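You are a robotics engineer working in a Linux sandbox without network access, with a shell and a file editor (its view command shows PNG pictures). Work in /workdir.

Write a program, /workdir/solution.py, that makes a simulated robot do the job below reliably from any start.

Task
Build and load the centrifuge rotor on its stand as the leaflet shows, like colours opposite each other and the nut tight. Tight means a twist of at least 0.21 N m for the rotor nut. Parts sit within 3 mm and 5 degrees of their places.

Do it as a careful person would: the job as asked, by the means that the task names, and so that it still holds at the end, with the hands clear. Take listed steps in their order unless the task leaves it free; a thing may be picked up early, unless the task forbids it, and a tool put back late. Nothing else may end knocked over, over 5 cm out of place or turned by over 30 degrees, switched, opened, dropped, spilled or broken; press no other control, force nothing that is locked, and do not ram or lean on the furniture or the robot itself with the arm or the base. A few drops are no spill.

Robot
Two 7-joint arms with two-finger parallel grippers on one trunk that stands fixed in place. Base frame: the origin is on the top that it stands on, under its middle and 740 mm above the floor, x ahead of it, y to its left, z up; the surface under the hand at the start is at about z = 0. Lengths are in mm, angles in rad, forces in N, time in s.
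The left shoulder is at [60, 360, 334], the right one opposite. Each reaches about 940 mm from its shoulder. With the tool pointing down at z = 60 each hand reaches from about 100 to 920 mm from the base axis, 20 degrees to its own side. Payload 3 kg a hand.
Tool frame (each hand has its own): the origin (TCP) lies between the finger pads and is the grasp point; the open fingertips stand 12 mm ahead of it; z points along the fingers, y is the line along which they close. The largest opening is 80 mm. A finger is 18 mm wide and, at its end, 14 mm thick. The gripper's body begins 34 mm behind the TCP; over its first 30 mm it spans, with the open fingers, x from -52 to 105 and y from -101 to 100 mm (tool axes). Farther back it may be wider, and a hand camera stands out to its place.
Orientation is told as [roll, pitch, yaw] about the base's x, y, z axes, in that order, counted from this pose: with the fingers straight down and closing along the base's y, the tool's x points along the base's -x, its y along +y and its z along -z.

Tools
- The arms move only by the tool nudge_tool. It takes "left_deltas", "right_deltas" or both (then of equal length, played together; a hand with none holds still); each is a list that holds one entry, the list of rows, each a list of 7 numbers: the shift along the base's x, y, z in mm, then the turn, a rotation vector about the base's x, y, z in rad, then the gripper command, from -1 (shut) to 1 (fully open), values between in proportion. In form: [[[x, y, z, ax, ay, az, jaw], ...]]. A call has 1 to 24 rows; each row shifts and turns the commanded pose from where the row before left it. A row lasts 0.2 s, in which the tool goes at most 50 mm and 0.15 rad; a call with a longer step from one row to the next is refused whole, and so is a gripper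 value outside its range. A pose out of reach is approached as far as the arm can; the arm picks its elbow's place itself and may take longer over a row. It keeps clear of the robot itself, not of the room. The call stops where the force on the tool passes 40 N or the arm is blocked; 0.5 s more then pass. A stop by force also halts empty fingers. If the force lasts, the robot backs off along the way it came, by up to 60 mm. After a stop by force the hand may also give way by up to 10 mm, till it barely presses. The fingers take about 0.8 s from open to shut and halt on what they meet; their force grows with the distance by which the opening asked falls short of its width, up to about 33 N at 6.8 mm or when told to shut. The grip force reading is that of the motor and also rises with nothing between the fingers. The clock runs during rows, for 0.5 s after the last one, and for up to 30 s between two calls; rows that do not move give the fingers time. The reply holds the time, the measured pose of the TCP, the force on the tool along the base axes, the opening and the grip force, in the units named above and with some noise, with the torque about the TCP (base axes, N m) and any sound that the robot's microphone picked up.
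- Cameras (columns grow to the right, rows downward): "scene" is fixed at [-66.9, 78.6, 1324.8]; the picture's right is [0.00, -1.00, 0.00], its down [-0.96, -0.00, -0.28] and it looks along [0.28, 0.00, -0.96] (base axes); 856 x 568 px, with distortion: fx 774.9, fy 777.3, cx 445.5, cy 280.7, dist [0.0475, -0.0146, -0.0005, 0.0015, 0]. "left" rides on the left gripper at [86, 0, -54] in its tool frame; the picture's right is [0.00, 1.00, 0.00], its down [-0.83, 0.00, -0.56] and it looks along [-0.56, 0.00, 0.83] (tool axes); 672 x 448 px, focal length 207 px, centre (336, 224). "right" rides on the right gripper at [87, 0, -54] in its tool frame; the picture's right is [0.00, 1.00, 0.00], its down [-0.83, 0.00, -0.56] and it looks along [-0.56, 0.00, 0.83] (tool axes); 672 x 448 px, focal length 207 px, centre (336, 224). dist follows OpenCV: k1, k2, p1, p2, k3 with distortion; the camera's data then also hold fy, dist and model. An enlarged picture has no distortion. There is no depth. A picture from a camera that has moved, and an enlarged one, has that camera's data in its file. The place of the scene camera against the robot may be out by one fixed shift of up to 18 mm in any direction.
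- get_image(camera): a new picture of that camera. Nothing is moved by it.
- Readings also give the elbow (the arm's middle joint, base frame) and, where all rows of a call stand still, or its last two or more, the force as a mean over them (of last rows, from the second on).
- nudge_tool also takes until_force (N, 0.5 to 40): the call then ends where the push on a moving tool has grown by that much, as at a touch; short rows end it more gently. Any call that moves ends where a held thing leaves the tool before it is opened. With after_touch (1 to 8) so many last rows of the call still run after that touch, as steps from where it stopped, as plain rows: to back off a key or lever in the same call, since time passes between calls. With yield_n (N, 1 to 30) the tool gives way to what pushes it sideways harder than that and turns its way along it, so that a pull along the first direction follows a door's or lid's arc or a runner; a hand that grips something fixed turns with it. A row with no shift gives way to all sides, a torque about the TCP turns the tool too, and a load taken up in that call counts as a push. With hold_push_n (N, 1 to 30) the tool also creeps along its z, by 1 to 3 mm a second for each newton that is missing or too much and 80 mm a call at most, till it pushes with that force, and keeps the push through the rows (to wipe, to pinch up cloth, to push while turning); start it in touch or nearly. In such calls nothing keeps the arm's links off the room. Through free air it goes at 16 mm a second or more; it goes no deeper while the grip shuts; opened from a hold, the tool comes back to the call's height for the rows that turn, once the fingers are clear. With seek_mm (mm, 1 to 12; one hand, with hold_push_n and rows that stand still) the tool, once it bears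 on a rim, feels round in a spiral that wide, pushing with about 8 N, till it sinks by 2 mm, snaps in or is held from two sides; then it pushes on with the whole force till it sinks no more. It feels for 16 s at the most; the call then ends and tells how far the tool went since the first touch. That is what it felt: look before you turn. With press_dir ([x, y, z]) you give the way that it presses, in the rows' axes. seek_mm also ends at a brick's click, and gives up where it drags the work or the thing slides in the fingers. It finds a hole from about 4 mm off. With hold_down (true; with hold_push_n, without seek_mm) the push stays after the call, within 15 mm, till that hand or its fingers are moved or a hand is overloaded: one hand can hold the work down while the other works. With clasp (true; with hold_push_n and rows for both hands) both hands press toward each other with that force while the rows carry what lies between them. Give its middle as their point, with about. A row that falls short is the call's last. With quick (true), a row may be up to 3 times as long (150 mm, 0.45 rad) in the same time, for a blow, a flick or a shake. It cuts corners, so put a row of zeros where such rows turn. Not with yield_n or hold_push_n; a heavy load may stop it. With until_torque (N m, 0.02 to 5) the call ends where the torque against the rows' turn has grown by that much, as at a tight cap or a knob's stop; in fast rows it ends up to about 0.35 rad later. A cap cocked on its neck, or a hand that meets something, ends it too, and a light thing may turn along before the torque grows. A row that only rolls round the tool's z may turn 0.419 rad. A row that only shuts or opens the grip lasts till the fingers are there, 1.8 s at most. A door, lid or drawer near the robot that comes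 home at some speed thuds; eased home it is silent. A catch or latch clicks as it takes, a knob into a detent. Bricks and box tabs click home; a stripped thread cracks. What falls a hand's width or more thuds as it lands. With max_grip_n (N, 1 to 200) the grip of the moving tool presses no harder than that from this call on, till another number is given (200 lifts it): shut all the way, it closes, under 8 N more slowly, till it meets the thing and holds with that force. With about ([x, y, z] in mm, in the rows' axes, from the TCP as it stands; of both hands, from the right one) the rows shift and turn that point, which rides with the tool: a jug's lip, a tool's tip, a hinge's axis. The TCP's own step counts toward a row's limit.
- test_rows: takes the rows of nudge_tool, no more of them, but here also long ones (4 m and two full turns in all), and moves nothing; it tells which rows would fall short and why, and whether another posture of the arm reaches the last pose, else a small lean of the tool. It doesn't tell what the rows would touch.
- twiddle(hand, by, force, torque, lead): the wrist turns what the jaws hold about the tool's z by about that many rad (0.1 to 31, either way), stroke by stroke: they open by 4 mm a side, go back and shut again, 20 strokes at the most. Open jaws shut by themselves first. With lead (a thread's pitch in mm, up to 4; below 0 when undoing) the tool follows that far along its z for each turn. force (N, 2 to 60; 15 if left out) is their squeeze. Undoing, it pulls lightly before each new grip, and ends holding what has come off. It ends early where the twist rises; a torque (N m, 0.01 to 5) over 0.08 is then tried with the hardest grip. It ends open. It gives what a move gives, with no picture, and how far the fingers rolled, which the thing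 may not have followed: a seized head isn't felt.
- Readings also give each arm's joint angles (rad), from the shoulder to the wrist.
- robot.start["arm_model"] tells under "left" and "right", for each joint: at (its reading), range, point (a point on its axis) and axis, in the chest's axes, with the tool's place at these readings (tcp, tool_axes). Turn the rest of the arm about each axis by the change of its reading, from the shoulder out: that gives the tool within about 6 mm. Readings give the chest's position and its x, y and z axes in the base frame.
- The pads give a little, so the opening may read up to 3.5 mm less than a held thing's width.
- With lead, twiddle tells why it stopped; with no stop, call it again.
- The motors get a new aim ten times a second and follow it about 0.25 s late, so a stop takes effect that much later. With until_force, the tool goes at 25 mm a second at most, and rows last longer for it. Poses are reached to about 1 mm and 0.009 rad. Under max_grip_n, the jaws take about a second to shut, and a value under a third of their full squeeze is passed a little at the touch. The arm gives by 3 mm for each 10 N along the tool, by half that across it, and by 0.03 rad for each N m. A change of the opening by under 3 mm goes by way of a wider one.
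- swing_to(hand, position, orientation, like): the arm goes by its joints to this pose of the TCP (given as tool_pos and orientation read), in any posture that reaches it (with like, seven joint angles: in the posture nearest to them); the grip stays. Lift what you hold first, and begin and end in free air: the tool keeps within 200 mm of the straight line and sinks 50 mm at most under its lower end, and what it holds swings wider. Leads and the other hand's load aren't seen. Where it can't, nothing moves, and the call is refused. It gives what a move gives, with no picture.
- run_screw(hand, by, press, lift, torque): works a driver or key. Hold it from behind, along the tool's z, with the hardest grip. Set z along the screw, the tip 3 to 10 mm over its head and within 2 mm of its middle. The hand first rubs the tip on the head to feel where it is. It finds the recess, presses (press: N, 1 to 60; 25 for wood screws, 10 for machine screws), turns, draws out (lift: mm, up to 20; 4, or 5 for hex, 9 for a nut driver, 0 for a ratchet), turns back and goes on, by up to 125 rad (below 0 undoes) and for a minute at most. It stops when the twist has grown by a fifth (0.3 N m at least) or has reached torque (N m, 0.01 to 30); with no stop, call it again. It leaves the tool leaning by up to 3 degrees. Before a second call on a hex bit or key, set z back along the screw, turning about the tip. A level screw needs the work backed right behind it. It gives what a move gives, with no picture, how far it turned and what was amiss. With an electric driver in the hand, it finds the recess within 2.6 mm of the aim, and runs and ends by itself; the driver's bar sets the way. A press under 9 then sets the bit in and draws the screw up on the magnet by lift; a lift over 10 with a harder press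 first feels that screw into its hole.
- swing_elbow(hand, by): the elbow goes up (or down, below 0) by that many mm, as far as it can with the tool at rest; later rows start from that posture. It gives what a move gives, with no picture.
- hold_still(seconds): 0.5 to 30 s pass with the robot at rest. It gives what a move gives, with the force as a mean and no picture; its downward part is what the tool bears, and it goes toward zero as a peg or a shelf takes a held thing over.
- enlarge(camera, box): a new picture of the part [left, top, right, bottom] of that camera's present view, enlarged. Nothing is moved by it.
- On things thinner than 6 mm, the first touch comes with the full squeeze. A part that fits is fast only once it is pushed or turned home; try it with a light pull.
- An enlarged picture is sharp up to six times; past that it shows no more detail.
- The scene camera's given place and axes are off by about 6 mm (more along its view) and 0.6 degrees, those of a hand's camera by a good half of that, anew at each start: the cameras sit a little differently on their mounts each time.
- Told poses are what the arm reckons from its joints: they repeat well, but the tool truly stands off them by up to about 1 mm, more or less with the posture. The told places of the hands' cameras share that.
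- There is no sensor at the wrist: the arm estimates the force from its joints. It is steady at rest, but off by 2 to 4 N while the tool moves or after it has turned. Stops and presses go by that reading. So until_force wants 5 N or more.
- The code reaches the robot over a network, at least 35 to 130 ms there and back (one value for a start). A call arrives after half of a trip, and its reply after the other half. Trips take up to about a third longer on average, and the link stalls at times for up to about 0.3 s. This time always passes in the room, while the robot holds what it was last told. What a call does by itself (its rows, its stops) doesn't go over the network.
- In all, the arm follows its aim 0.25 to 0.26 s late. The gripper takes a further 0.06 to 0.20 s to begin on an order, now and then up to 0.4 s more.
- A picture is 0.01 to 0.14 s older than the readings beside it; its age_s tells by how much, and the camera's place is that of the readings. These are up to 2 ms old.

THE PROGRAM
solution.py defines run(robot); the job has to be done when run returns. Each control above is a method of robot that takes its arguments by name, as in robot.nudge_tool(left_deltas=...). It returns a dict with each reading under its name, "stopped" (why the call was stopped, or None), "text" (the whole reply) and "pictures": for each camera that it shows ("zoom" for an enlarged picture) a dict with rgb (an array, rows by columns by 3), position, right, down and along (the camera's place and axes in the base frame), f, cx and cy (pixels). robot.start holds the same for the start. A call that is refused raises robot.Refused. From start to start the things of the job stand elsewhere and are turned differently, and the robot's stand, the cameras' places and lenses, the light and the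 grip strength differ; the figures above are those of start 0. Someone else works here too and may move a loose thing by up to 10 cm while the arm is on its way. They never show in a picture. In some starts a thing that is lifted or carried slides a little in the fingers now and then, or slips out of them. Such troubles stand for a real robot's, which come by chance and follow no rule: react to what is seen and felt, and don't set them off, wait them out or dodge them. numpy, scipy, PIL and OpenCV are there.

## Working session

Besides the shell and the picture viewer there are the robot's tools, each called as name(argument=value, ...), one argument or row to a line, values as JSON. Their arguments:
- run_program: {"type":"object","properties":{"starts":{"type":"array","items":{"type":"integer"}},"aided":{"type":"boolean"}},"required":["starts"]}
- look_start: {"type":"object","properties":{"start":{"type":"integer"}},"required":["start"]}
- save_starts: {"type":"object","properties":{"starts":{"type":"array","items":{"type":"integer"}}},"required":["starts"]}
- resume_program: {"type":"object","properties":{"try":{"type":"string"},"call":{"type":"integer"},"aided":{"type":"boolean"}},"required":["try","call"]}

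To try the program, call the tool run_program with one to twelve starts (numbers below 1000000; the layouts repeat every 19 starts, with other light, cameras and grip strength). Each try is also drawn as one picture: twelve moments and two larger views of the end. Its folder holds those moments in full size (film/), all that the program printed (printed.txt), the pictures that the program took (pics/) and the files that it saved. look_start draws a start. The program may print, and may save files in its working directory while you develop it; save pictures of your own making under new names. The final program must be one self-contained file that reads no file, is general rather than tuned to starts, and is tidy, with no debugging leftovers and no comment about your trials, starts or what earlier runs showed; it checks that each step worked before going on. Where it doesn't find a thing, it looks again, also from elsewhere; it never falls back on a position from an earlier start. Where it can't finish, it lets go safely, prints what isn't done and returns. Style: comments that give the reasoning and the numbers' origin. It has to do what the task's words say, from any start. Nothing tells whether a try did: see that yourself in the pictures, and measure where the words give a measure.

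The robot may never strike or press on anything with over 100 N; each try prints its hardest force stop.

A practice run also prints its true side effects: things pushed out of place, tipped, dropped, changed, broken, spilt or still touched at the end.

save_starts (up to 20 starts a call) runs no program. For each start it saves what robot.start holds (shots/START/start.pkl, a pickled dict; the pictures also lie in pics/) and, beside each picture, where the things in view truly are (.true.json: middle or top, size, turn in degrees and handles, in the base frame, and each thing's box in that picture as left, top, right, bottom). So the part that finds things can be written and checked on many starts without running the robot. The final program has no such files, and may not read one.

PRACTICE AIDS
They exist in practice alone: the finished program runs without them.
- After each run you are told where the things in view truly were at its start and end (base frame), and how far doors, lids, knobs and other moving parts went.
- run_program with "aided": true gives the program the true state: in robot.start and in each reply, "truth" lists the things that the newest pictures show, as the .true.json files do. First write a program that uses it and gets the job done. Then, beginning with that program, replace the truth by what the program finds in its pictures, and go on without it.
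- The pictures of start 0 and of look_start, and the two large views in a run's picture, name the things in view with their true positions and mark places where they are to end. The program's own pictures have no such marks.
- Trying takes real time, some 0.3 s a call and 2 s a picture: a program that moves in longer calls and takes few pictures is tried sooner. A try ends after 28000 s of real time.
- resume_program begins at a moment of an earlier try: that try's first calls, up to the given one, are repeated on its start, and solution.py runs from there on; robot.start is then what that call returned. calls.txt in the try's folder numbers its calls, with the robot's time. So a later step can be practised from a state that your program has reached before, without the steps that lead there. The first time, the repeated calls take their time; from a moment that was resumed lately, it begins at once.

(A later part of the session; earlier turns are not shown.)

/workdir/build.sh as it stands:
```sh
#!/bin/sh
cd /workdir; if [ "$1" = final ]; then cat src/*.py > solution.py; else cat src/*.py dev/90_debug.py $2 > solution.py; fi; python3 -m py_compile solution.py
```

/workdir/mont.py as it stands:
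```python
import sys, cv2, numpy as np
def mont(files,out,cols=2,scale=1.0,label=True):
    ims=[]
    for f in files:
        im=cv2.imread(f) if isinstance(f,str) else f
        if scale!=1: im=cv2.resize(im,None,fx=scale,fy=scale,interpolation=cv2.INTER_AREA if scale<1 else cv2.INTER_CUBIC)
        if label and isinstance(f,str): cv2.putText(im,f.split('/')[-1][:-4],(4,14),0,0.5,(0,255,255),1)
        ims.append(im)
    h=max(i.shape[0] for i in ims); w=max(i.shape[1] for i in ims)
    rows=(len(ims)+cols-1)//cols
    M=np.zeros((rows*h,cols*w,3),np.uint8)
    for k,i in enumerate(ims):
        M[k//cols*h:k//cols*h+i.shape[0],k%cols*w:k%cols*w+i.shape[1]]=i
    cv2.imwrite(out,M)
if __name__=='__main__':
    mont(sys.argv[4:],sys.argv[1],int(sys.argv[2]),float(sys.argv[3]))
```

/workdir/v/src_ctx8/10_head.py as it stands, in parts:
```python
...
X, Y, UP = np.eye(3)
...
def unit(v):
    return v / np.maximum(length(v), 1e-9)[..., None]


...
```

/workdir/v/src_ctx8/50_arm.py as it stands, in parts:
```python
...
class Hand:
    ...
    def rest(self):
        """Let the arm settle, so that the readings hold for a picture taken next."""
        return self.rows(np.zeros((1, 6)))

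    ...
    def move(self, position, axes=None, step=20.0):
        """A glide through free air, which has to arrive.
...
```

View /workdir/runs/045_start103/film.png

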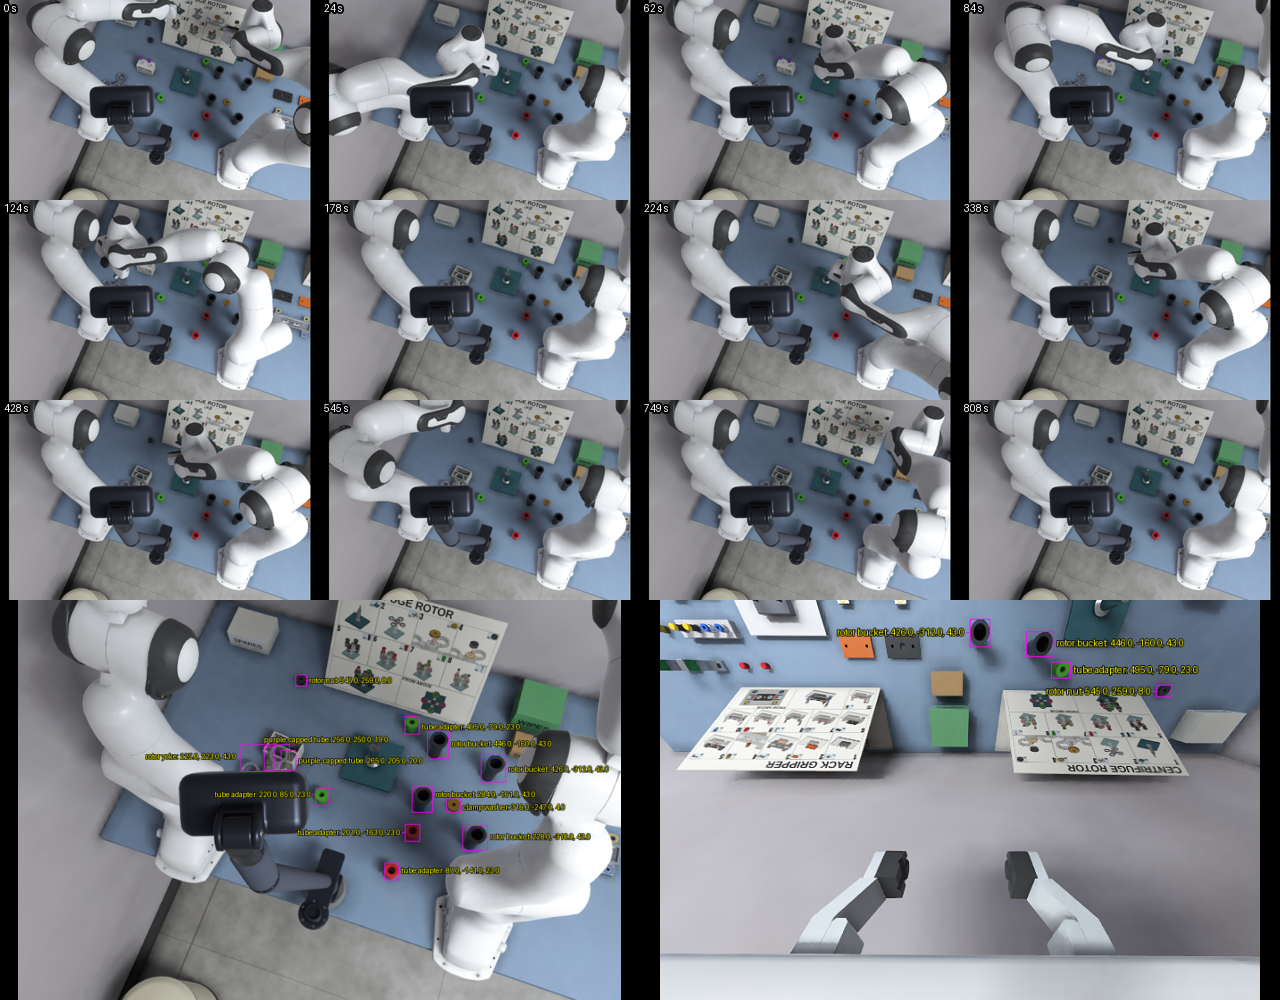

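```bash
cd /workdir && grep -v "^\[[0-9]*\]   glide" runs/045_start103/log.txt | head -40 | cut -c1-330; echo; sed -n '/STEP 0/,/PRINT/p' runs/045_start103/log.txt | head -50 | cut -c1-260; ls runs/045_start103 runs/045_start103/film | head -120
```

```text
[24]   NOTE reach left [235.0, 110.0, 300.0] True [0.49, -0.84, 0.46, 2.82, 0.38, 1.13, -2.46] cpu 0.37
[75] calibrate right [365.15, -10.0, 0.0] 0.05 cpu 3.25
[101] calibrate left [365.74, -10.4, 0.0] -0.11 cpu 2.13
[101] lay_out NOTE [365.45, -10.2, 0.0] -0.03 cpu 0.0
[101] look_around mounts [[-4.5, 0.6, 0.8, 1.4, -1.7, 3.3], [1.0, 2.7, 0.7, -3.5, -0.9, -4.5]] [('yoke', 213, 329), ('bucke', 426, -312), ('bucke', 446, -160), ('bucke', 227, -310), ('bucke', 284, -162), ('tube', 367, 243), ('tube', 365, 195), ('red a', 200, -163), ('red a', 87, -141), ('green', 495, -80), ('green', 220, 85), ('
[101] plan_pick bucket LATER [446.22, -160.32, 0.0] left yaw -75.0 lean 0.0 cost 0.01 [0.93, 0.55, 0.0, 1.83, 0.0, 0.76, -0.38] cpu 0.77
[101] plan_pick bucket LATER [284.37, -161.52, 0.0] left yaw -75.0 lean 0.0 cost 0.0 [1.16, 0.36, 0.0, 2.16, 0.0, 0.63, -0.14] cpu 0.71
[101] plan_pick green adapter LATER [494.72, -79.57, 0.0] right yaw -225.0 lean 0.0 cost 0.4 [0.57, 0.34, 0.0, 2.34, -0.0, 0.47, -1.78] cpu 0.45
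[101] plan_pick green adapter LATER [220.09, 84.84, 0.0] right yaw 0.0 lean 0.0 cost 0.08 [1.23, 0.25, 0.0, 2.49, -0.0, 0.41, 1.23] cpu 0.69
[101] STEP 0 yoke call 79
[101] plan_pick yoke [213.47, 328.74, 0.0] right yaw -210.0 lean 26.0 cost 4.08 [0.77, 0.92, 0.6, 1.63, -0.03, 0.64, -1.44] cpu 1.63
[127]   fit 13 yoke 0.54 top [213.03, 329.47, 28.0] d [-0.44, 0.73, 0.0] turn [0.0, 0.0, -0.55]
[139] plan_put held [11.97, -0.45, 24.54] right yaw -121.9 lean 25.5 cost 0.59 [0.87, 0.2, 0.01, 2.16, -0.07, 1.23, -3.24] cpu 0.02
[146]   fit 14 yoke 0.05 top [365.29, -10.13, 188.85] d [-0.06, 0.03, -1.55] turn [-0.0, -0.0, -0.17]
[146]   fit 15 yoke 0.13 top [363.95, -12.64, 197.96] d [-1.4, -2.48, 5.56] turn [2.19, -1.36, 0.07]
[146]   fit 16 yoke 0.05 top [365.76, -10.42, 193.29] d [0.42, -0.26, 2.89] turn [-0.0, -0.0, 0.2]
[146]   fit 17 yoke 0.18 top [359.65, -17.5, 181.91] d [-5.69, -7.34, -10.48] turn [16.13, -9.99, 0.31]
[146] PRINT Setback at the yoke: the yoke is not in the fingers as it was.
[153] plan_put held [11.97, -0.45, 24.54] right yaw 58.13 lean 25.5 cost 1.32 [1.27, 0.56, -0.1, 2.13, -1.14, 0.03, 1.31] cpu 0.55
[166]   fit 18 yoke 0.42 top [229.91, 219.49, 74.57] d [-0.04, 0.02, 0.87] turn [0.0, 0.0, 1.92]
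[166]   fit 19 yoke 0.42 top [230.2, 219.78, 74.5] d [0.26, 0.31, -1.2] turn [0.03, -0.04, 1.92]
[166] check_grip held [12.1, -0.49, 25.81] tilt 25.43 cpu 1.09
[169]   STOP right stopped in row 3 (right hand): the force on the tool changed by as much as was asked; the commanded pose now lies on the row's line, as far along as the tool got [229.1, 218.9, 64.9] F [2.7, 0.1, 1.5] w 38.1 []
[172] put_down [230.0, 219.0, 0.0] cpu 2.11
[228]   fit 20 stand 0.66 top [365.21, -9.97, 146.0] d [-0.24, 0.22, 0.0] turn [0.0, 0.0, 0.01]
[228] look_around mounts [[-4.5, 0.6, 0.8, 1.4, -1.7, 3.3], [1.0, 2.7, 0.7, -3.5, -0.9, -4.5]] [('bucke', 446, -160), ('bucke', 425, -312), ('bucke', 227, -310), ('bucke', 284, -162), ('red a', 200, -163), ('red a', 88, -141), ('green', 496, -79), ('green', 220, 84), ('washe', 316, -247), ('nut', 546, 259)] stand [365.45, -10.2,
[228] plan_pick bucket LATER [446.41, -159.98, 0.0] left yaw -75.0 lean 0.0 cost 0.01 [0.93, 0.55, 0.0, 1.83, 0.0, 0.76, -0.38] cpu 0.68
[228] plan_pick bucket LATER [284.19, -161.51, 0.0] left yaw -75.0 lean 0.0 cost 0.0 [1.16, 0.36, 0.0, 2.16, 0.0, 0.63, -0.14] cpu 0.61
[228] plan_pick green adapter LATER [495.67, -79.22, 0.0] right yaw -225.0 lean 0.0 cost 0.48 [0.57, 0.34, 0.0, 2.33, -0.0, 0.47, -1.78] cpu 0.4
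[228] plan_pick green adapter LATER [220.0, 84.0, 0.0] right yaw 0.0 lean 0.0 cost 0.08 [1.23, 0.25, 0.0, 2.49, -0.0, 0.4, 1.23] cpu 0.54
[228] STEP 0 yoke call 153
[251]   fit 21 yoke 0.02 top [362.17, -8.67, 130.89] d [-3.28, 1.53, -0.11] turn [0.0, 0.0, -0.34]
[256]   fit 22 yoke 0.01 top [365.84, -11.43, 121.62] d [0.39, -1.23, -9.38] turn [0.0, 0.0, -0.07]
[260]   fit 23 yoke 0.04 top [368.53, -9.72, 127.35] d [3.09, 0.47, -3.65] turn [0.0, 0.0, -0.13]
[260] PRINT Setback at the yoke: no such part is to be seen where a hand can get at it.
[317]   fit 24 stand 0.64 top [365.28, -10.21, 146.0] d [-0.17, -0.01, 0.0] turn [0.0, 0.0, 0.06]
[317] look_around mounts [[-4.5, 0.6, 0.8, 1.4, -1.7, 3.3], [1.0, 2.7, 0.7, -3.5, -0.9, -4.5]] [('bucke', 425, -313), ('bucke', 446, -160), ('bucke', 228, -311), ('bucke', 284, -161), ('red a', 201, -163), ('red a', 87, -141), ('green', 495, -80), ('green', 220, 84), ('washe', 316, -247), ('nut', 545, 259)] stand [365.45, -10.2,
[317] plan_pick bucket LATER [446.29, -160.31, 0.0] left yaw -75.0 lean 0.0 cost 0.01 [0.93, 0.55, 0.0, 1.83, 0.0, 0.76, -0.38] cpu 0.49
[317] plan_pick bucket LATER [284.34, -161.36, 0.0] left yaw -75.0 lean 0.0 cost 0.0 [1.16, 0.36, 0.0, 2.16, 0.0, 0.63, -0.14] cpu 0.44
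[317] plan_pick green adapter LATER [495.08, -79.71, 0.0] right yaw -225.0 lean 0.0 cost 0.43 [0.57, 0.34, 0.0, 2.34, -0.0, 0.47, -1.78] cpu 0.28

[101] STEP 0 yoke call 79
[101] plan_pick yoke [213.47, 328.74, 0.0] right yaw -210.0 lean 26.0 cost 4.08 [0.77, 0.92, 0.6, 1.63, -0.03, 0.64, -1.44] cpu 1.63
[127]   fit 13 yoke 0.54 top [213.03, 329.47, 28.0] d [-0.44, 0.73, 0.0] turn [0.0, 0.0, -0.55]
[132]   glide right at [213.4, 329.8, 53.4] miss [0.37, 0.33, 0.67] rot [0.06, 0.11, 0.11] F [2.8, 0.5, 1.5] w 54.0
[134]   glide right at [212.8, 328.9, 27.0] miss [-0.23, -0.57, -0.73] rot [0.06, 0.11, 0.0] F [2.0, 0.0, -1.1] w 54.0
[137]   glide right at [223.7, 327.0, 29.1] miss [-0.66, 0.17, -0.2] rot 0 F [0.3, -0.5, -1.3] w 37.0
[139]   glide right at [224.2, 326.6, 73.3] miss [0.5, -0.4, -0.8] rot 0 F [0.0, -0.9, -8.6] w 37.0
[139] plan_put held [11.97, -0.45, 24.54] right yaw -121.9 lean 25.5 cost 0.59 [0.87, 0.2, 0.01, 2.16, -0.07, 1.23, -3.24] cpu 0.02
[146]   fit 14 yoke 0.05 top [365.29, -10.13, 188.85] d [-0.06, 0.03, -1.55] turn [-0.0, -0.0, -0.17]
[146]   fit 15 yoke 0.13 top [363.95, -12.64, 197.96] d [-1.4, -2.48, 5.56] turn [2.19, -1.36, 0.07]
[146]   fit 16 yoke 0.05 top [365.76, -10.42, 193.29] d [0.42, -0.26, 2.89] turn [-0.0, -0.0, 0.2]
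[146]   fit 17 yoke 0.18 top [359.65, -17.5, 181.91] d [-5.69, -7.34, -10.48] turn [16.13, -9.99, 0.31]
[146] PRINT Setback at the yoke: the yoke is not in the fingers as it was.
[228] STEP 0 yoke call 153
[251]   fit 21 yoke 0.02 top [362.17, -8.67, 130.89] d [-3.28, 1.53, -0.11] turn [0.0, 0.0, -0.34]
[256]   fit 22 yoke 0.01 top [365.84, -11.43, 121.62] d [0.39, -1.23, -9.38] turn [0.0, 0.0, -0.07]
[260]   fit 23 yoke 0.04 top [368.53, -9.72, 127.35] d [3.09, 0.47, -3.65] turn [0.0, 0.0, -0.13]
[260] PRINT Setback at the yoke: no such part is to be seen where a hand can get at it.
[317] STEP 0 yoke call 205
[339]   fit 25 yoke 0.02 top [363.84, -13.02, 128.08] d [-1.6, -2.83, -2.92] turn [0.0, 0.0, 0.26]
[344]   fit 26 yoke 0.01 top [366.01, -12.42, 123.43] d [0.57, -2.22, -7.57] turn [0.0, 0.0, 0.28]
[348]   fit 27 yoke 0.04 top [367.38, -10.34, 122.68] d [1.94, -0.14, -8.32] turn [0.0, 0.0, 0.27]
[348] PRINT Setback at the yoke: no such part is to be seen where a hand can get at it.
[404] STEP 0 yoke call 257
[429]   fit 29 yoke 0.02 top [362.73, -11.99, 130.04] d [-2.72, -1.79, -0.96] turn [0.0, 0.0, -0.09]
[434]   fit 30 yoke 0.01 top [365.99, -11.66, 122.25] d [0.54, -1.46, -8.75] turn [0.0, 0.0, 0.43]
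[438]   fit 31 yoke 0.04 top [367.68, -10.18, 122.98] d [2.23, 0.02, -8.02] turn [0.0, 0.0, 0.25]
[438] PRINT Setback at the yoke: no such part is to be seen where a hand can get at it.
[494] STEP 0 yoke call 308
[517]   fit 33 yoke 0.04 top [362.25, -12.8, 123.95] d [-3.19, -2.6, -7.05] turn [0.0, 0.0, 0.66]
[522]   fit 34 yoke 0.01 top [365.86, -11.98, 122.27] d [0.42, -1.78, -8.73] turn [0.0, 0.0, -0.24]
[526]   fit 35 yoke 0.04 top [367.12, -10.36, 122.07] d [1.68, -0.16, -8.93] turn [0.0, 0.0, 0.1]
[526] PRINT Setback at the yoke: no such part is to be seen where a hand can get at it.
[586] STEP 0 yoke call 361
[610]   fit 37 yoke 0.02 top [362.34, -13.69, 130.69] d [-3.11, -3.49, -0.31] turn [0.0, 0.0, 0.0]
[614]   fit 38 yoke 0.01 top [365.77, -11.77, 122.12] d [0.33, -1.57, -8.88] turn [0.0, 0.0, 0.09]
[619]   fit 39 yoke 0.04 top [368.87, -9.59, 127.71] d [3.42, 0.6, -3.29] turn [0.0, 0.0, 0.26]
[619] PRINT Setback at the yoke: no such part is to be seen where a hand can get at it.
[676] STEP 0 yoke call 413
[699]   fit 41 yoke 0.04 top [362.13, -12.81, 124.13] d [-3.32, -2.61, -6.87] turn [0.0, 0.0, 0.58]
[703]   fit 42 yoke 0.01 top [366.12, -11.95, 122.41] d [0.67, -1.75, -8.59] turn [0.0, 0.0, 0.28]
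[707]   fit 43 yoke 0.03 top [367.71, -10.45, 122.88] d [2.27, -0.25, -8.12] turn [0.0, 0.0, 0.14]
[707] PRINT Setback at the yoke: no such part is to be seen where a hand can get at it.
[767] STEP 0 yoke call 466
[791]   fit 45 yoke 0.02 top [362.27, -13.09, 130.55] d [-3.17, -2.89, -0.45] turn [0.0, 0.0, 0.13]
[796]   fit 46 yoke 0.01 top [365.65, -11.68, 122.12] d [0.21, -1.48, -8.88] turn [0.0, 0.0, 0.4]
[800]   fit 47 yoke 0.03 top [367.41, -8.73, 125.93] d [1.96, 1.46, -5.07] turn [0.0, 0.0, -0.13]
[800] PRINT Setback at the yoke: no such part is to be seen where a hand can get at it.
runs/045_start103:
calls.txt
film
film.png
fit001.jpg
fit001.pkl
fit002.jpg
fit002.pkl
fit003.jpg
fit003.pkl
fit004.jpg
fit004.pkl
fit005.jpg
fit005.pkl
fit006.jpg
fit006.pkl
fit007.jpg
fit007.pkl
fit008.jpg
fit008.pkl
fit009.jpg
fit009.pkl
fit010.jpg
fit010.pkl
fit011.jpg
fit011.pkl
fit012.jpg
fit012.pkl
fit013.jpg
fit013.pkl
fit014.jpg
fit014.pkl
fit015.jpg
fit015.pkl
fit016.jpg
fit016.pkl
fit017.jpg
fit017.pkl
fit018.jpg
fit018.pkl
fit019.jpg
fit019.pkl
fit020.jpg
fit020.pkl
fit021.jpg
fit021.pkl
fit022.jpg
fit022.pkl
fit023.jpg
fit023.pkl
fit024.jpg
fit024.pkl
fit025.jpg
fit025.pkl
fit026.jpg
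fit026.pkl
fit027.jpg
fit027.pkl
fit028.jpg
fit028.pkl
fit029.jpg
fit029.pkl
fit030.jpg
fit030.pkl
fit031.jpg
fit031.pkl
fit032.jpg
fit032.pkl
fit033.jpg
fit033.pkl
fit034.jpg
fit034.pkl
fit035.jpg
fit035.pkl
fit036.jpg
fit036.pkl
fit037.jpg
fit037.pkl
fit038.jpg
fit038.pkl
fit039.jpg
fit039.pkl
fit040.jpg
fit040.pkl
fit041.jpg
fit041.pkl
fit042.jpg
fit042.pkl
fit043.jpg
fit043.pkl
fit044.jpg
fit044.pkl
fit045.jpg
fit045.pkl
fit046.jpg
fit046.pkl
fit047.jpg
fit047.pkl
log.txt
pics
printed.txt
solution.py
state_079.pkl
state_153.pkl
state_205.pkl
state_257.pkl
state_308.pkl
state_361.pkl
state_413.pkl
state_466.pkl
survey_079.pkl
survey_153.pkl
survey_205.pkl
survey_257.pkl
survey_308.pkl
survey_361.pkl
survey_413.pkl
survey_466.pkl

runs/045_start103/film:
```

```bash
cd /workdir && sed -n 12,32p runs/045_start103/log.txt | cut -c1-260; python3 mont.py /tmp/m.jpg 3 0.8 runs/045_start103/fit013.jpg runs/045_start103/fit014.jpg runs/045_start103/fit017.jpg runs/045_start103/fit018.jpg runs/044_start84/fit020.jpg runs/044_start84/fit023.jpg; sed -n 80,112p runs/045_start103/calls.txt | cut -c1-200; sed -n '/STEP 0/,/STEP 1/p' runs/044_start84/log.txt | cut -c1-240 | head -70
```

```text
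[101] STEP 0 yoke call 79
[101] plan_pick yoke [213.47, 328.74, 0.0] right yaw -210.0 lean 26.0 cost 4.08 [0.77, 0.92, 0.6, 1.63, -0.03, 0.64, -1.44] cpu 1.63
[127]   fit 13 yoke 0.54 top [213.03, 329.47, 28.0] d [-0.44, 0.73, 0.0] turn [0.0, 0.0, -0.55]
[132]   glide right at [213.4, 329.8, 53.4] miss [0.37, 0.33, 0.67] rot [0.06, 0.11, 0.11] F [2.8, 0.5, 1.5] w 54.0
[134]   glide right at [212.8, 328.9, 27.0] miss [-0.23, -0.57, -0.73] rot [0.06, 0.11, 0.0] F [2.0, 0.0, -1.1] w 54.0
[137]   glide right at [223.7, 327.0, 29.1] miss [-0.66, 0.17, -0.2] rot 0 F [0.3, -0.5, -1.3] w 37.0
[139]   glide right at [224.2, 326.6, 73.3] miss [0.5, -0.4, -0.8] rot 0 F [0.0, -0.9, -8.6] w 37.0
[139] plan_put held [11.97, -0.45, 24.54] right yaw -121.9 lean 25.5 cost 0.59 [0.87, 0.2, 0.01, 2.16, -0.07, 1.23, -3.24] cpu 0.02
[146]   fit 14 yoke 0.05 top [365.29, -10.13, 188.85] d [-0.06, 0.03, -1.55] turn [-0.0, -0.0, -0.17]
[146]   fit 15 yoke 0.13 top [363.95, -12.64, 197.96] d [-1.4, -2.48, 5.56] turn [2.19, -1.36, 0.07]
[146]   fit 16 yoke 0.05 top [365.76, -10.42, 193.29] d [0.42, -0.26, 2.89] turn [-0.0, -0.0, 0.2]
[146]   fit 17 yoke 0.18 top [359.65, -17.5, 181.91] d [-5.69, -7.34, -10.48] turn [16.13, -9.99, 0.31]
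[146] PRINT Setback at the yoke: the yoke is not in the fingers as it was.
[153]   glide right at [365.2, -10.9, 286.7] miss [-0.4, -0.3, 0.0] rot 0 F [-0.4, 1.1, -3.5] w 37.0
[153] plan_put held [11.97, -0.45, 24.54] right yaw 58.13 lean 25.5 cost 1.32 [1.27, 0.56, -0.1, 2.13, -1.14, 0.03, 1.31] cpu 0.55
[166]   fit 18 yoke 0.42 top [229.91, 219.49, 74.57] d [-0.04, 0.02, 0.87] turn [0.0, 0.0, 1.92]
[166]   fit 19 yoke 0.42 top [230.2, 219.78, 74.5] d [0.26, 0.31, -1.2] turn [0.03, -0.04, 1.92]
[166] check_grip held [12.1, -0.49, 25.81] tilt 25.43 cpu 1.09
[168]   glide right at [228.4, 220.0, 67.0] miss [-1.11, 0.86, 3.5] rot [0.21, -0.53, -0.04] F [-4.0, 1.7, 9.2] w 37.8
[169]   STOP right stopped in row 3 (right hand): the force on the tool changed by as much as was asked; the commanded pose now lies on the row's line, as far along as the tool got [229.1, 218.9, 64.9] F [2.7, 0.1, 1.5] w 38.1 []
[169]   glide right at [229.1, 218.9, 64.9] miss [-0.41, -0.24, 38.4] rot [0.14, -0.11, -0.23] F [2.7, 0.1, 1.5] w 38.1
80 117.2 s swing_to
81 119.2 s swing_to
82 121.9 s swing_to
83 123.6 s swing_to
84 125.6 s swing_to
85 126.8 s nudge_tool
86 127.0 s get_image
87 130.1 s enlarge
88 132.0 s nudge_tool
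89 133.8 s nudge_tool
90 135.6 s nudge_tool
91 137.2 s nudge_tool
92 139.3 s nudge_tool
93 140.8 s swing_to
94 144.2 s swing_to
95 145.1 s swing_to
96 145.9 s nudge_tool
97 146.1 s enlarge
98 147.2 s enlarge
99 153.0 s nudge_tool
100 154.9 s swing_to
101 159.0 s swing_to
102 162.7 s swing_to
103 164.9 s swing_to
104 165.7 s nudge_tool
105 165.9 s enlarge
106 168.0 s nudge_tool
107 169.2 s nudge_tool
108 170.7 s nudge_tool
109 172.1 s nudge_tool
110 173.4 s swing_to
111 175.5 s swing_to
112 178.2 s swing_to
[184] STEP 0 yoke call 135
[184] plan_pick yoke [214.32, 328.94, 0.0] right yaw -210.0 lean 26.0 cost 4.06 [0.77, 0.92, 0.6, 1.63, -0.02, 0.64, -1.45] cpu 1.68
[222]   fit 19 yoke 0.5 top [211.82, 331.26, 28.0] d [-2.51, 2.32, 0.0] turn [0.0, 0.0, -0.17]
[229]   glide right at [212.1, 331.2, 52.3] miss [0.28, -0.06, -0.43] rot [0.12, 0.01, 0.06] F [-1.1, 0.8, -0.2] w 54.1
[230]   glide right at [211.0, 331.4, 27.9] miss [-0.82, 0.14, 0.17] rot [-0.36, 0.09, 0.06] F [0.5, 1.1, -1.2] w 54.1
[233]   glide right at [211.0, 331.0, 72.2] miss [-0.1, -0.4, -0.7] rot 0 F [-1.0, -0.5, -5.1] w 37.2
[233] plan_put held [12.8, -0.37, 24.8] right yaw -121.89 lean 25.9 cost 0.59 [0.87, 0.2, 0.01, 2.15, -0.07, 1.24, -3.24] cpu 0.03
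[240]   fit 20 yoke 0.03 top [365.27, -10.1, 187.05] d [0.01, -0.01, -2.65] turn [-0.0, -0.0, 0.05]
[240]   fit 21 yoke 0.08 top [366.36, -8.1, 186.2] d [1.1, 1.99, -5.49] turn [5.73, -3.54, 0.04]
[240]   fit 22 yoke 0.04 top [365.42, -10.19, 186.8] d [0.16, -0.1, -2.9] turn [-0.0, -0.0, -0.01]
[240]   fit 23 yoke 0.24 top [359.65, -18.25, 181.34] d [-5.61, -8.16, -10.35] turn [16.36, -10.0, 0.64]
[240] PRINT Setback at the yoke: the yoke is not in the fingers as it was.
[248]   glide right at [364.6, -10.2, 286.9] miss [-0.5, 0.6, 0.3] rot 0 F [0.6, 0.9, -2.0] w 37.2
[248] plan_put held [12.8, -0.37, 24.8] right yaw 58.05 lean 25.9 cost 1.28 [1.26, 0.56, -0.09, 2.13, -1.18, 0.03, 1.35] cpu 0.83
[260]   fit 24 yoke 0.04 top [229.61, 218.63, 67.51] d [-0.23, 0.14, -4.28] turn [-0.0, -0.0, -0.05]
[260]   fit 25 yoke 0.07 top [229.78, 219.54, 73.81] d [-0.06, 1.05, 0.01] turn [-3.98, 2.46, 0.03]
[260]   fit 26 yoke 0.03 top [229.75, 218.55, 67.75] d [-0.09, 0.06, -4.04] turn [0.0, 0.0, 0.09]
[260]   fit 27 yoke 0.15 top [226.66, 210.67, 75.77] d [-3.18, -7.82, 1.97] turn [-13.1, 8.07, 0.35]
[264]   glide right at [230.3, 220.2, 62.4] miss [0.14, 0.49, -0.5] rot [-0.43, -0.15, -0.28] F [-1.1, -2.2, -1.7] w 37.7
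[267]   STOP right stopped in row 11 (right hand): the force on the tool changed by as much as was asked; the commanded pose now lies on the row's line, as far along as the tool got [230.7, 220.6, 29.2] F [-2.5, -2.6, 4.9] w 37.4 []
[267]   glide right at [230.7, 220.6, 29.2] miss [0.54, 0.89, 3.3] rot [-0.13, 0.33, -0.01] F [-2.5, -2.6, 4.9] w 37.4
[269]   glide right at [230.8, 220.6, 58.9] miss [0.3, 0.0, -0.2] rot 0 F [0.2, 0.4, -0.8] w 54.3
[269] put_down [230.0, 219.0, 0.0] cpu 4.16
[330]   fit 28 stand 0.72 top [365.66, -9.93, 146.0] d [0.42, -0.08, 0.0] turn [0.0, 0.0, 0.06]
[330] look_around mounts [[2.3, -1.6, 2.2, -0.3, 0.9, 0.6], [-2.1, 0.6, 1.1, 3.2, 4.3, -1.7]] [('yoke', 232, 218), ('bucke', 447, -160), ('bucke', 426, -313), ('bucke', 285, -162), ('bucke', 229, -311), ('tube', 365, 195), ('tube', 367, 243
[330] plan_pick bucket LATER [446.68, -160.35, 0.0] right yaw 15.0 lean 0.0 cost 0.0 [0.48, 0.06, -0.0, 2.62, -0.0, 0.47, 0.21] cpu 0.66
[330] plan_pick bucket LATER [284.85, -162.08, 0.0] left yaw -75.0 lean 0.0 cost 0.0 [1.16, 0.36, 0.0, 2.15, 0.0, 0.63, -0.14] cpu 0.54
[330] plan_pick green adapter LATER [220.69, 84.83, 0.0] right yaw 0.0 lean 0.0 cost 0.08 [1.22, 0.25, -0.0, 2.49, -0.0, 0.41, 1.22] cpu 0.51
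[330] plan_pick green adapter LATER [494.84, -79.04, 0.0] right yaw -225.0 lean 0.0 cost 0.41 [0.57, 0.34, 0.0, 2.34, 0.0, 0.47, -1.78] cpu 0.38
[330] STEP 0 yoke call 210
[358]   fit 29 yoke 0.02 top [363.03, -11.96, 128.4] d [-2.21, -2.1, -2.6] turn [0.0, 0.0, -0.06]
[363]   fit 30 yoke 0.01 top [363.98, -10.05, 126.49] d [-1.26, -0.19, -4.51] turn [0.0, 0.0, -0.1]
[367]   fit 31 yoke 0.05 top [366.77, -12.19, 121.88] d [1.53, -2.33, -9.12] turn [0.0, 0.0, -0.26]
[367] plan_pick yoke [231.99, 218.3, 0.0] right yaw -225.0 lean 0.0 cost 0.06 [1.28, 0.57, 0.0, 2.01, 0.0, 0.57, -1.07] cpu 0.39
[374]   fit 32 yoke 0.66 top [230.51, 219.61, 28.0] d [-1.48, 1.31, 0.0] turn [0.0, 0.0, 0.51]
[380]   glide right at [230.0, 219.5, 49.8] miss [-0.51, -0.11, -0.2] rot [-0.28, -0.28, -0.01] F [0.2, 2.0, 1.9] w 54.3
[382]   glide right at [230.5, 219.9, 25.1] miss [-0.01, 0.29, 0.1] rot [0.08, 0.08, -0.01] F [-0.7, 0.0, 0.0] w 54.3
[385]   glide right at [230.9, 219.4, 69.9] miss [0.4, -0.4, -0.2] rot 0 F [-0.3, -0.3, -3.6] w 37.7
[385] plan_put held [0.19, 0.12, 25.1] right yaw 41.09 lean 0.11 cost 0.05 [0.85, -0.01, 0.0, 2.51, -0.0, 0.65, 0.14] cpu 0.03
[390]   fit 33 yoke 0.6 top [365.59, -10.38, 192.44] d [0.17, -0.19, 2.53] turn [0.0, -0.0, -0.02]
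[390]   fit 34 yoke 0.62 top [365.74, -10.22, 192.28] d [0.32, -0.03, 0.38] turn [-0.13, 0.15, 0.02]
[390] check_grip held [0.19, -0.14, 24.57] tilt 0.11 cpu 1.23
[390]   fit 35 stand 0.66 top [365.11, -9.83, 146.37] d [-0.13, 0.02, 0.37] turn [0.0, 0.0, 0.19]
[393]   glide right at [365.2, -10.0, 181.3] miss [0.08, -0.36, 0.37] rot [0.33, 0.06, 0.01] F [0.0, -0.9, -4.1] w 37.7
[394]   glide right at [364.7, -9.3, 176.4] miss [-0.42, 0.34, -0.53] rot [-0.08, 0.09, -0.5] F [0.1, -1.1, -4.9] w 37.7
[395]   glide right at [364.9, -9.5, 174.6] miss [-0.22, 0.14, 0.67] rot [-0.19, -0.39, 0.01] F [0.1, -1.2, -4.2] w 37.7
[398]   STOP right stopped in row 12 (right hand): the force on the tool changed by as much as was asked; the commanded pose now lies on the row's line, as far along as the tool got [365.2, -9.1, 125.1] F [1.0, -0.6, -1.9] w 37.7 []
[398]   glide right at [365.2, -9.1, 125.1] miss [0.3, 0.4, 1.17] rot 0 F [1.0, -0.6, -1.9] w 37.7
[401]   glide right at [365.0, -9.3, 154.6] miss [-0.3, -0.3, -0.6] rot 0 F [0.2, -0.7, 0.4] w 53.8
[401]   fit 36 yoke 0.61 top [365.47, -9.18, 127.97] d [0.23, 0.68, -0.03] turn [0.0, 0.0, 0.32]
[401] STEP 1 washer call 240
```

View /tmp/m.jpg

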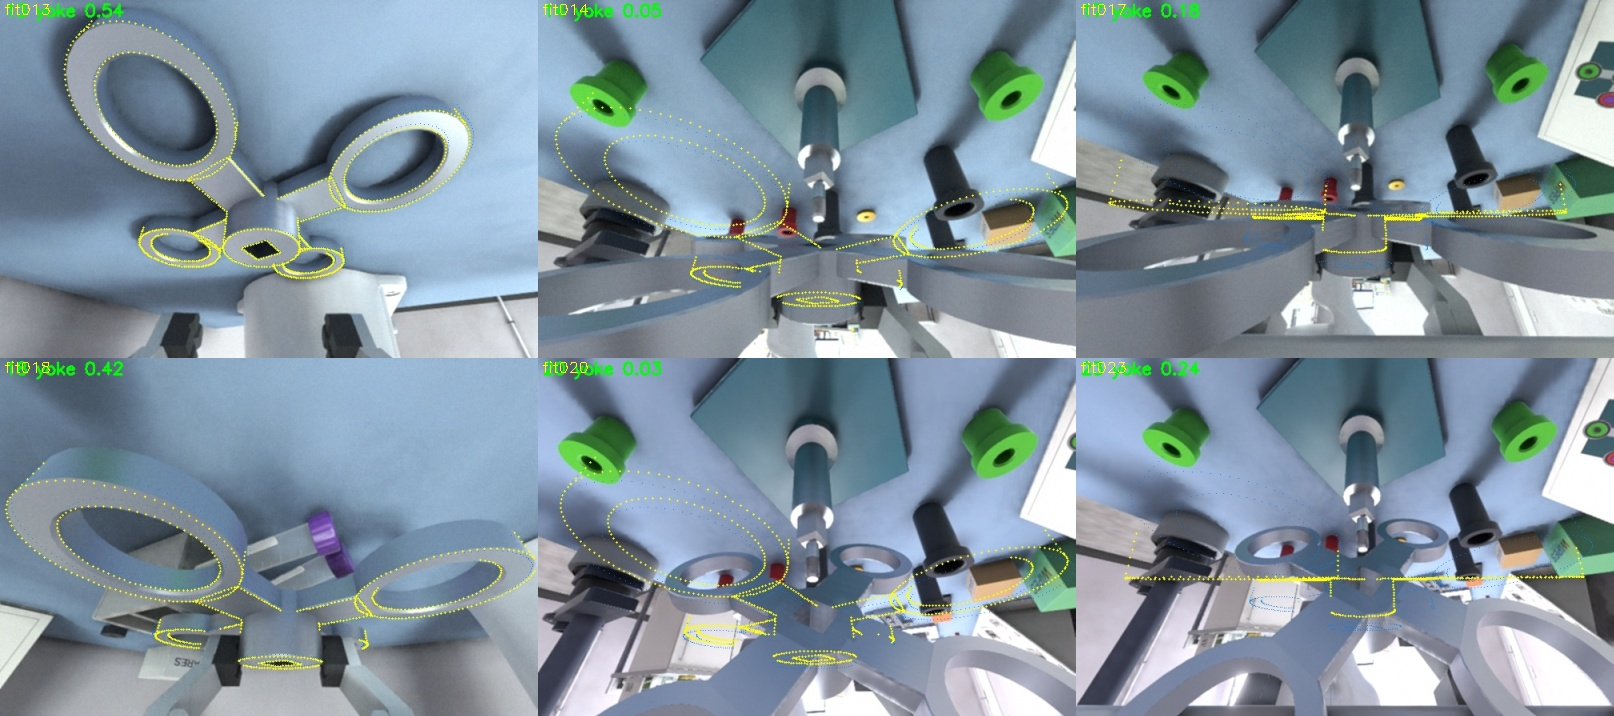

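```bash
cd /workdir && cat res.sh && cat > /tmp/exp.py <<'EOF'
def _experiment(job):
    h=job.hands[1]; h.opening=0; h.rest()
    def show(tag):
        r=job.robot.get_image(camera='right'); T=r.get('truth') or []
        T=T.get('things',[]) if isinstance(T,dict) else T
        cv2.imwrite('e_%s.jpg'%tag,r['pictures']['right']['rgb'][...,::-1])
        print(tag,h.position.round(1),'F',h.force,'w',h.width,[(t['centre'],t.get('tilt'),t.get('yaw')) for t in T if 'yoke' in t['name']])
    show('a')
    away=h.position[:2]-job.bench.shoulders[0]
    h.move(h.position+(*(12*unit(away)),2),step=4); show('b')
    for i in range(8):
        h.move(h.position+12*UP,step=12); show('c%d'%i)
EOF
./res.sh runs/045_start103/state_079.pkl /tmp/exp.py
```

```text
#!/bin/sh
# res.sh state.pkl [experiment.py]
cd /workdir; python3 -c "
import base64,sys
open('/tmp/res.py','w').write('\nimport base64\n_RESUME=base64.b64decode(%r)\n'%base64.b64encode(open('$1','rb').read())+(open('$2').read() if '$2' else ''))"
./build.sh dbg /tmp/res.py
```

resume_program(
  try="045_start103",
  call=90,
  aided=true,
)

```text
start 103: the program ran to its end; ended at 152 s after 22 calls; force stops 0; side effects: cr yoke is still touched; picture: runs/046_start103/film.png
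truly, at the start (base frame, mm): rotor yoke middle [213.0, 330.0, 14.0], turned 2.0 degrees; clamp washer middle [316.0, -247.0, 4.0], turned -72.0 degrees; rotor bucket middle [228.0, -310.0, 43.0], turned 100.0 degrees; tube adapter middle [87.0, -141.0, 23.0], turned 119.0 degrees; rotor bucket middle [446.0, -160.0, 43.0], turned -171.0 degrees; tube adapter middle [220.0, 85.0, 23.0], turned 172.0 degrees; rotor bucket middle [426.0, -312.0, 43.0], turned 40.0 degrees; tube adapter middle [201.0, -163.0, 23.0], turned 13.0 degrees; rotor bucket middle [284.0, -161.0, 43.0], turned -101.0 degrees; tube adapter middle [495.0, -79.0, 23.0], turned 11.0 degrees; purple-capped tube middle [365.0, 195.0, 64.0], turned -92.0 degrees; purple-capped tube middle [367.0, 243.0, 64.0], turned -92.0 degrees; rotor nut middle [545.0, 259.0, 8.0], turned 64.0 degrees; tube stand middle [366.0, 219.0, 33.0], turned -92.0 degrees; leaflet middle [646.0, -18.0, 133.0], turned -91.0 degrees; carton of seals middle [530.0, -395.0, 20.0], turned -90.0 degrees
truly, at the end (base frame, mm): rotor yoke middle [228.0, 324.0, 113.0], turned 8.0 degrees; clamp washer middle [316.0, -247.0, 4.0], turned -72.0 degrees; rotor bucket middle [228.0, -310.0, 43.0], turned 100.0 degrees; tube adapter middle [87.0, -141.0, 23.0], turned 119.0 degrees; rotor bucket middle [446.0, -160.0, 43.0], turned -171.0 degrees; tube adapter middle [220.0, 85.0, 23.0], turned 172.0 degrees; tube adapter middle [201.0, -163.0, 23.0], turned 13.0 degrees; rotor bucket middle [284.0, -161.0, 43.0], turned -101.0 degrees; tube adapter middle [495.0, -79.0, 23.0], turned 11.0 degrees; purple-capped tube middle [365.0, 195.0, 64.0], turned -92.0 degrees; purple-capped tube middle [367.0, 243.0, 64.0], turned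 -92.0 degrees; rotor nut middle [545.0, 259.0, 8.0], turned 64.0 degrees; tube stand middle [366.0, 219.0, 33.0], turned -92.0 degrees; rotor stand middle [365.0, -10.0, 73.0], turned -90.0 degrees; carton of spares middle [645.0, 440.0, 30.0], turned -90.0 degrees
a [212.7 328.8  27.3] F [ 1.3 -1.1 -0.8] w 37.0 [([212.0, 329.0, 14.0], 0, 2.0)]
b [224.1 326.8  29.4] F [ 0.  -0.6 -2.7] w 37.0 [([224.0, 327.0, 16.0], 0, 2.0)]
c0 [224.1 327.2  41.8] F [ 0.2 -0.6 -3.9] w 37.0 [([224.0, 327.0, 29.0], 0, 2.0)]
c1 [224.1 326.3  53.4] F [ 2.  -0.8 -5.5] w 37.0 [([224.0, 326.0, 40.0], 1, 2.0)]
c2 [223.7 326.7  64.3] F [-1.8 -1.9 -7.1] w 37.0 [([225.0, 326.0, 51.0], 11, 4.0)]
c3 [224.3 326.9  76.6] F [ 1.1 -0.4 -8. ] w 37.0 [([227.0, 326.0, 63.0], 21, 5.0)]
c4 [224.7 326.8  89.6] F [ 3.5  1.4 -3.8] w 37.0 [([228.0, 325.0, 77.0], 30, 7.0)]
c5 [224.  326.7 101.8] F [ 1.7 -1.3 -2.8] w 37.0 [([227.0, 324.0, 89.0], 31, 8.0)]
c6 [224.7 326.5 113.6] F [ 0.9 -0.2 -3. ] w 37.0 [([228.0, 324.0, 101.0], 31, 8.0)]
c7 [224.3 326.3 126. ] F [ 1.5 -0.1 -4.2] w 37.0 [([228.0, 324.0, 113.0], 31, 8.0)]
```

```bash
cd /workdir/runs/046_start103 && python3 ../../mont.py /tmp/m.jpg 2 1.2 e_a.jpg e_c1.jpg e_c3.jpg e_c7.jpg
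```

```text
(no output)
```

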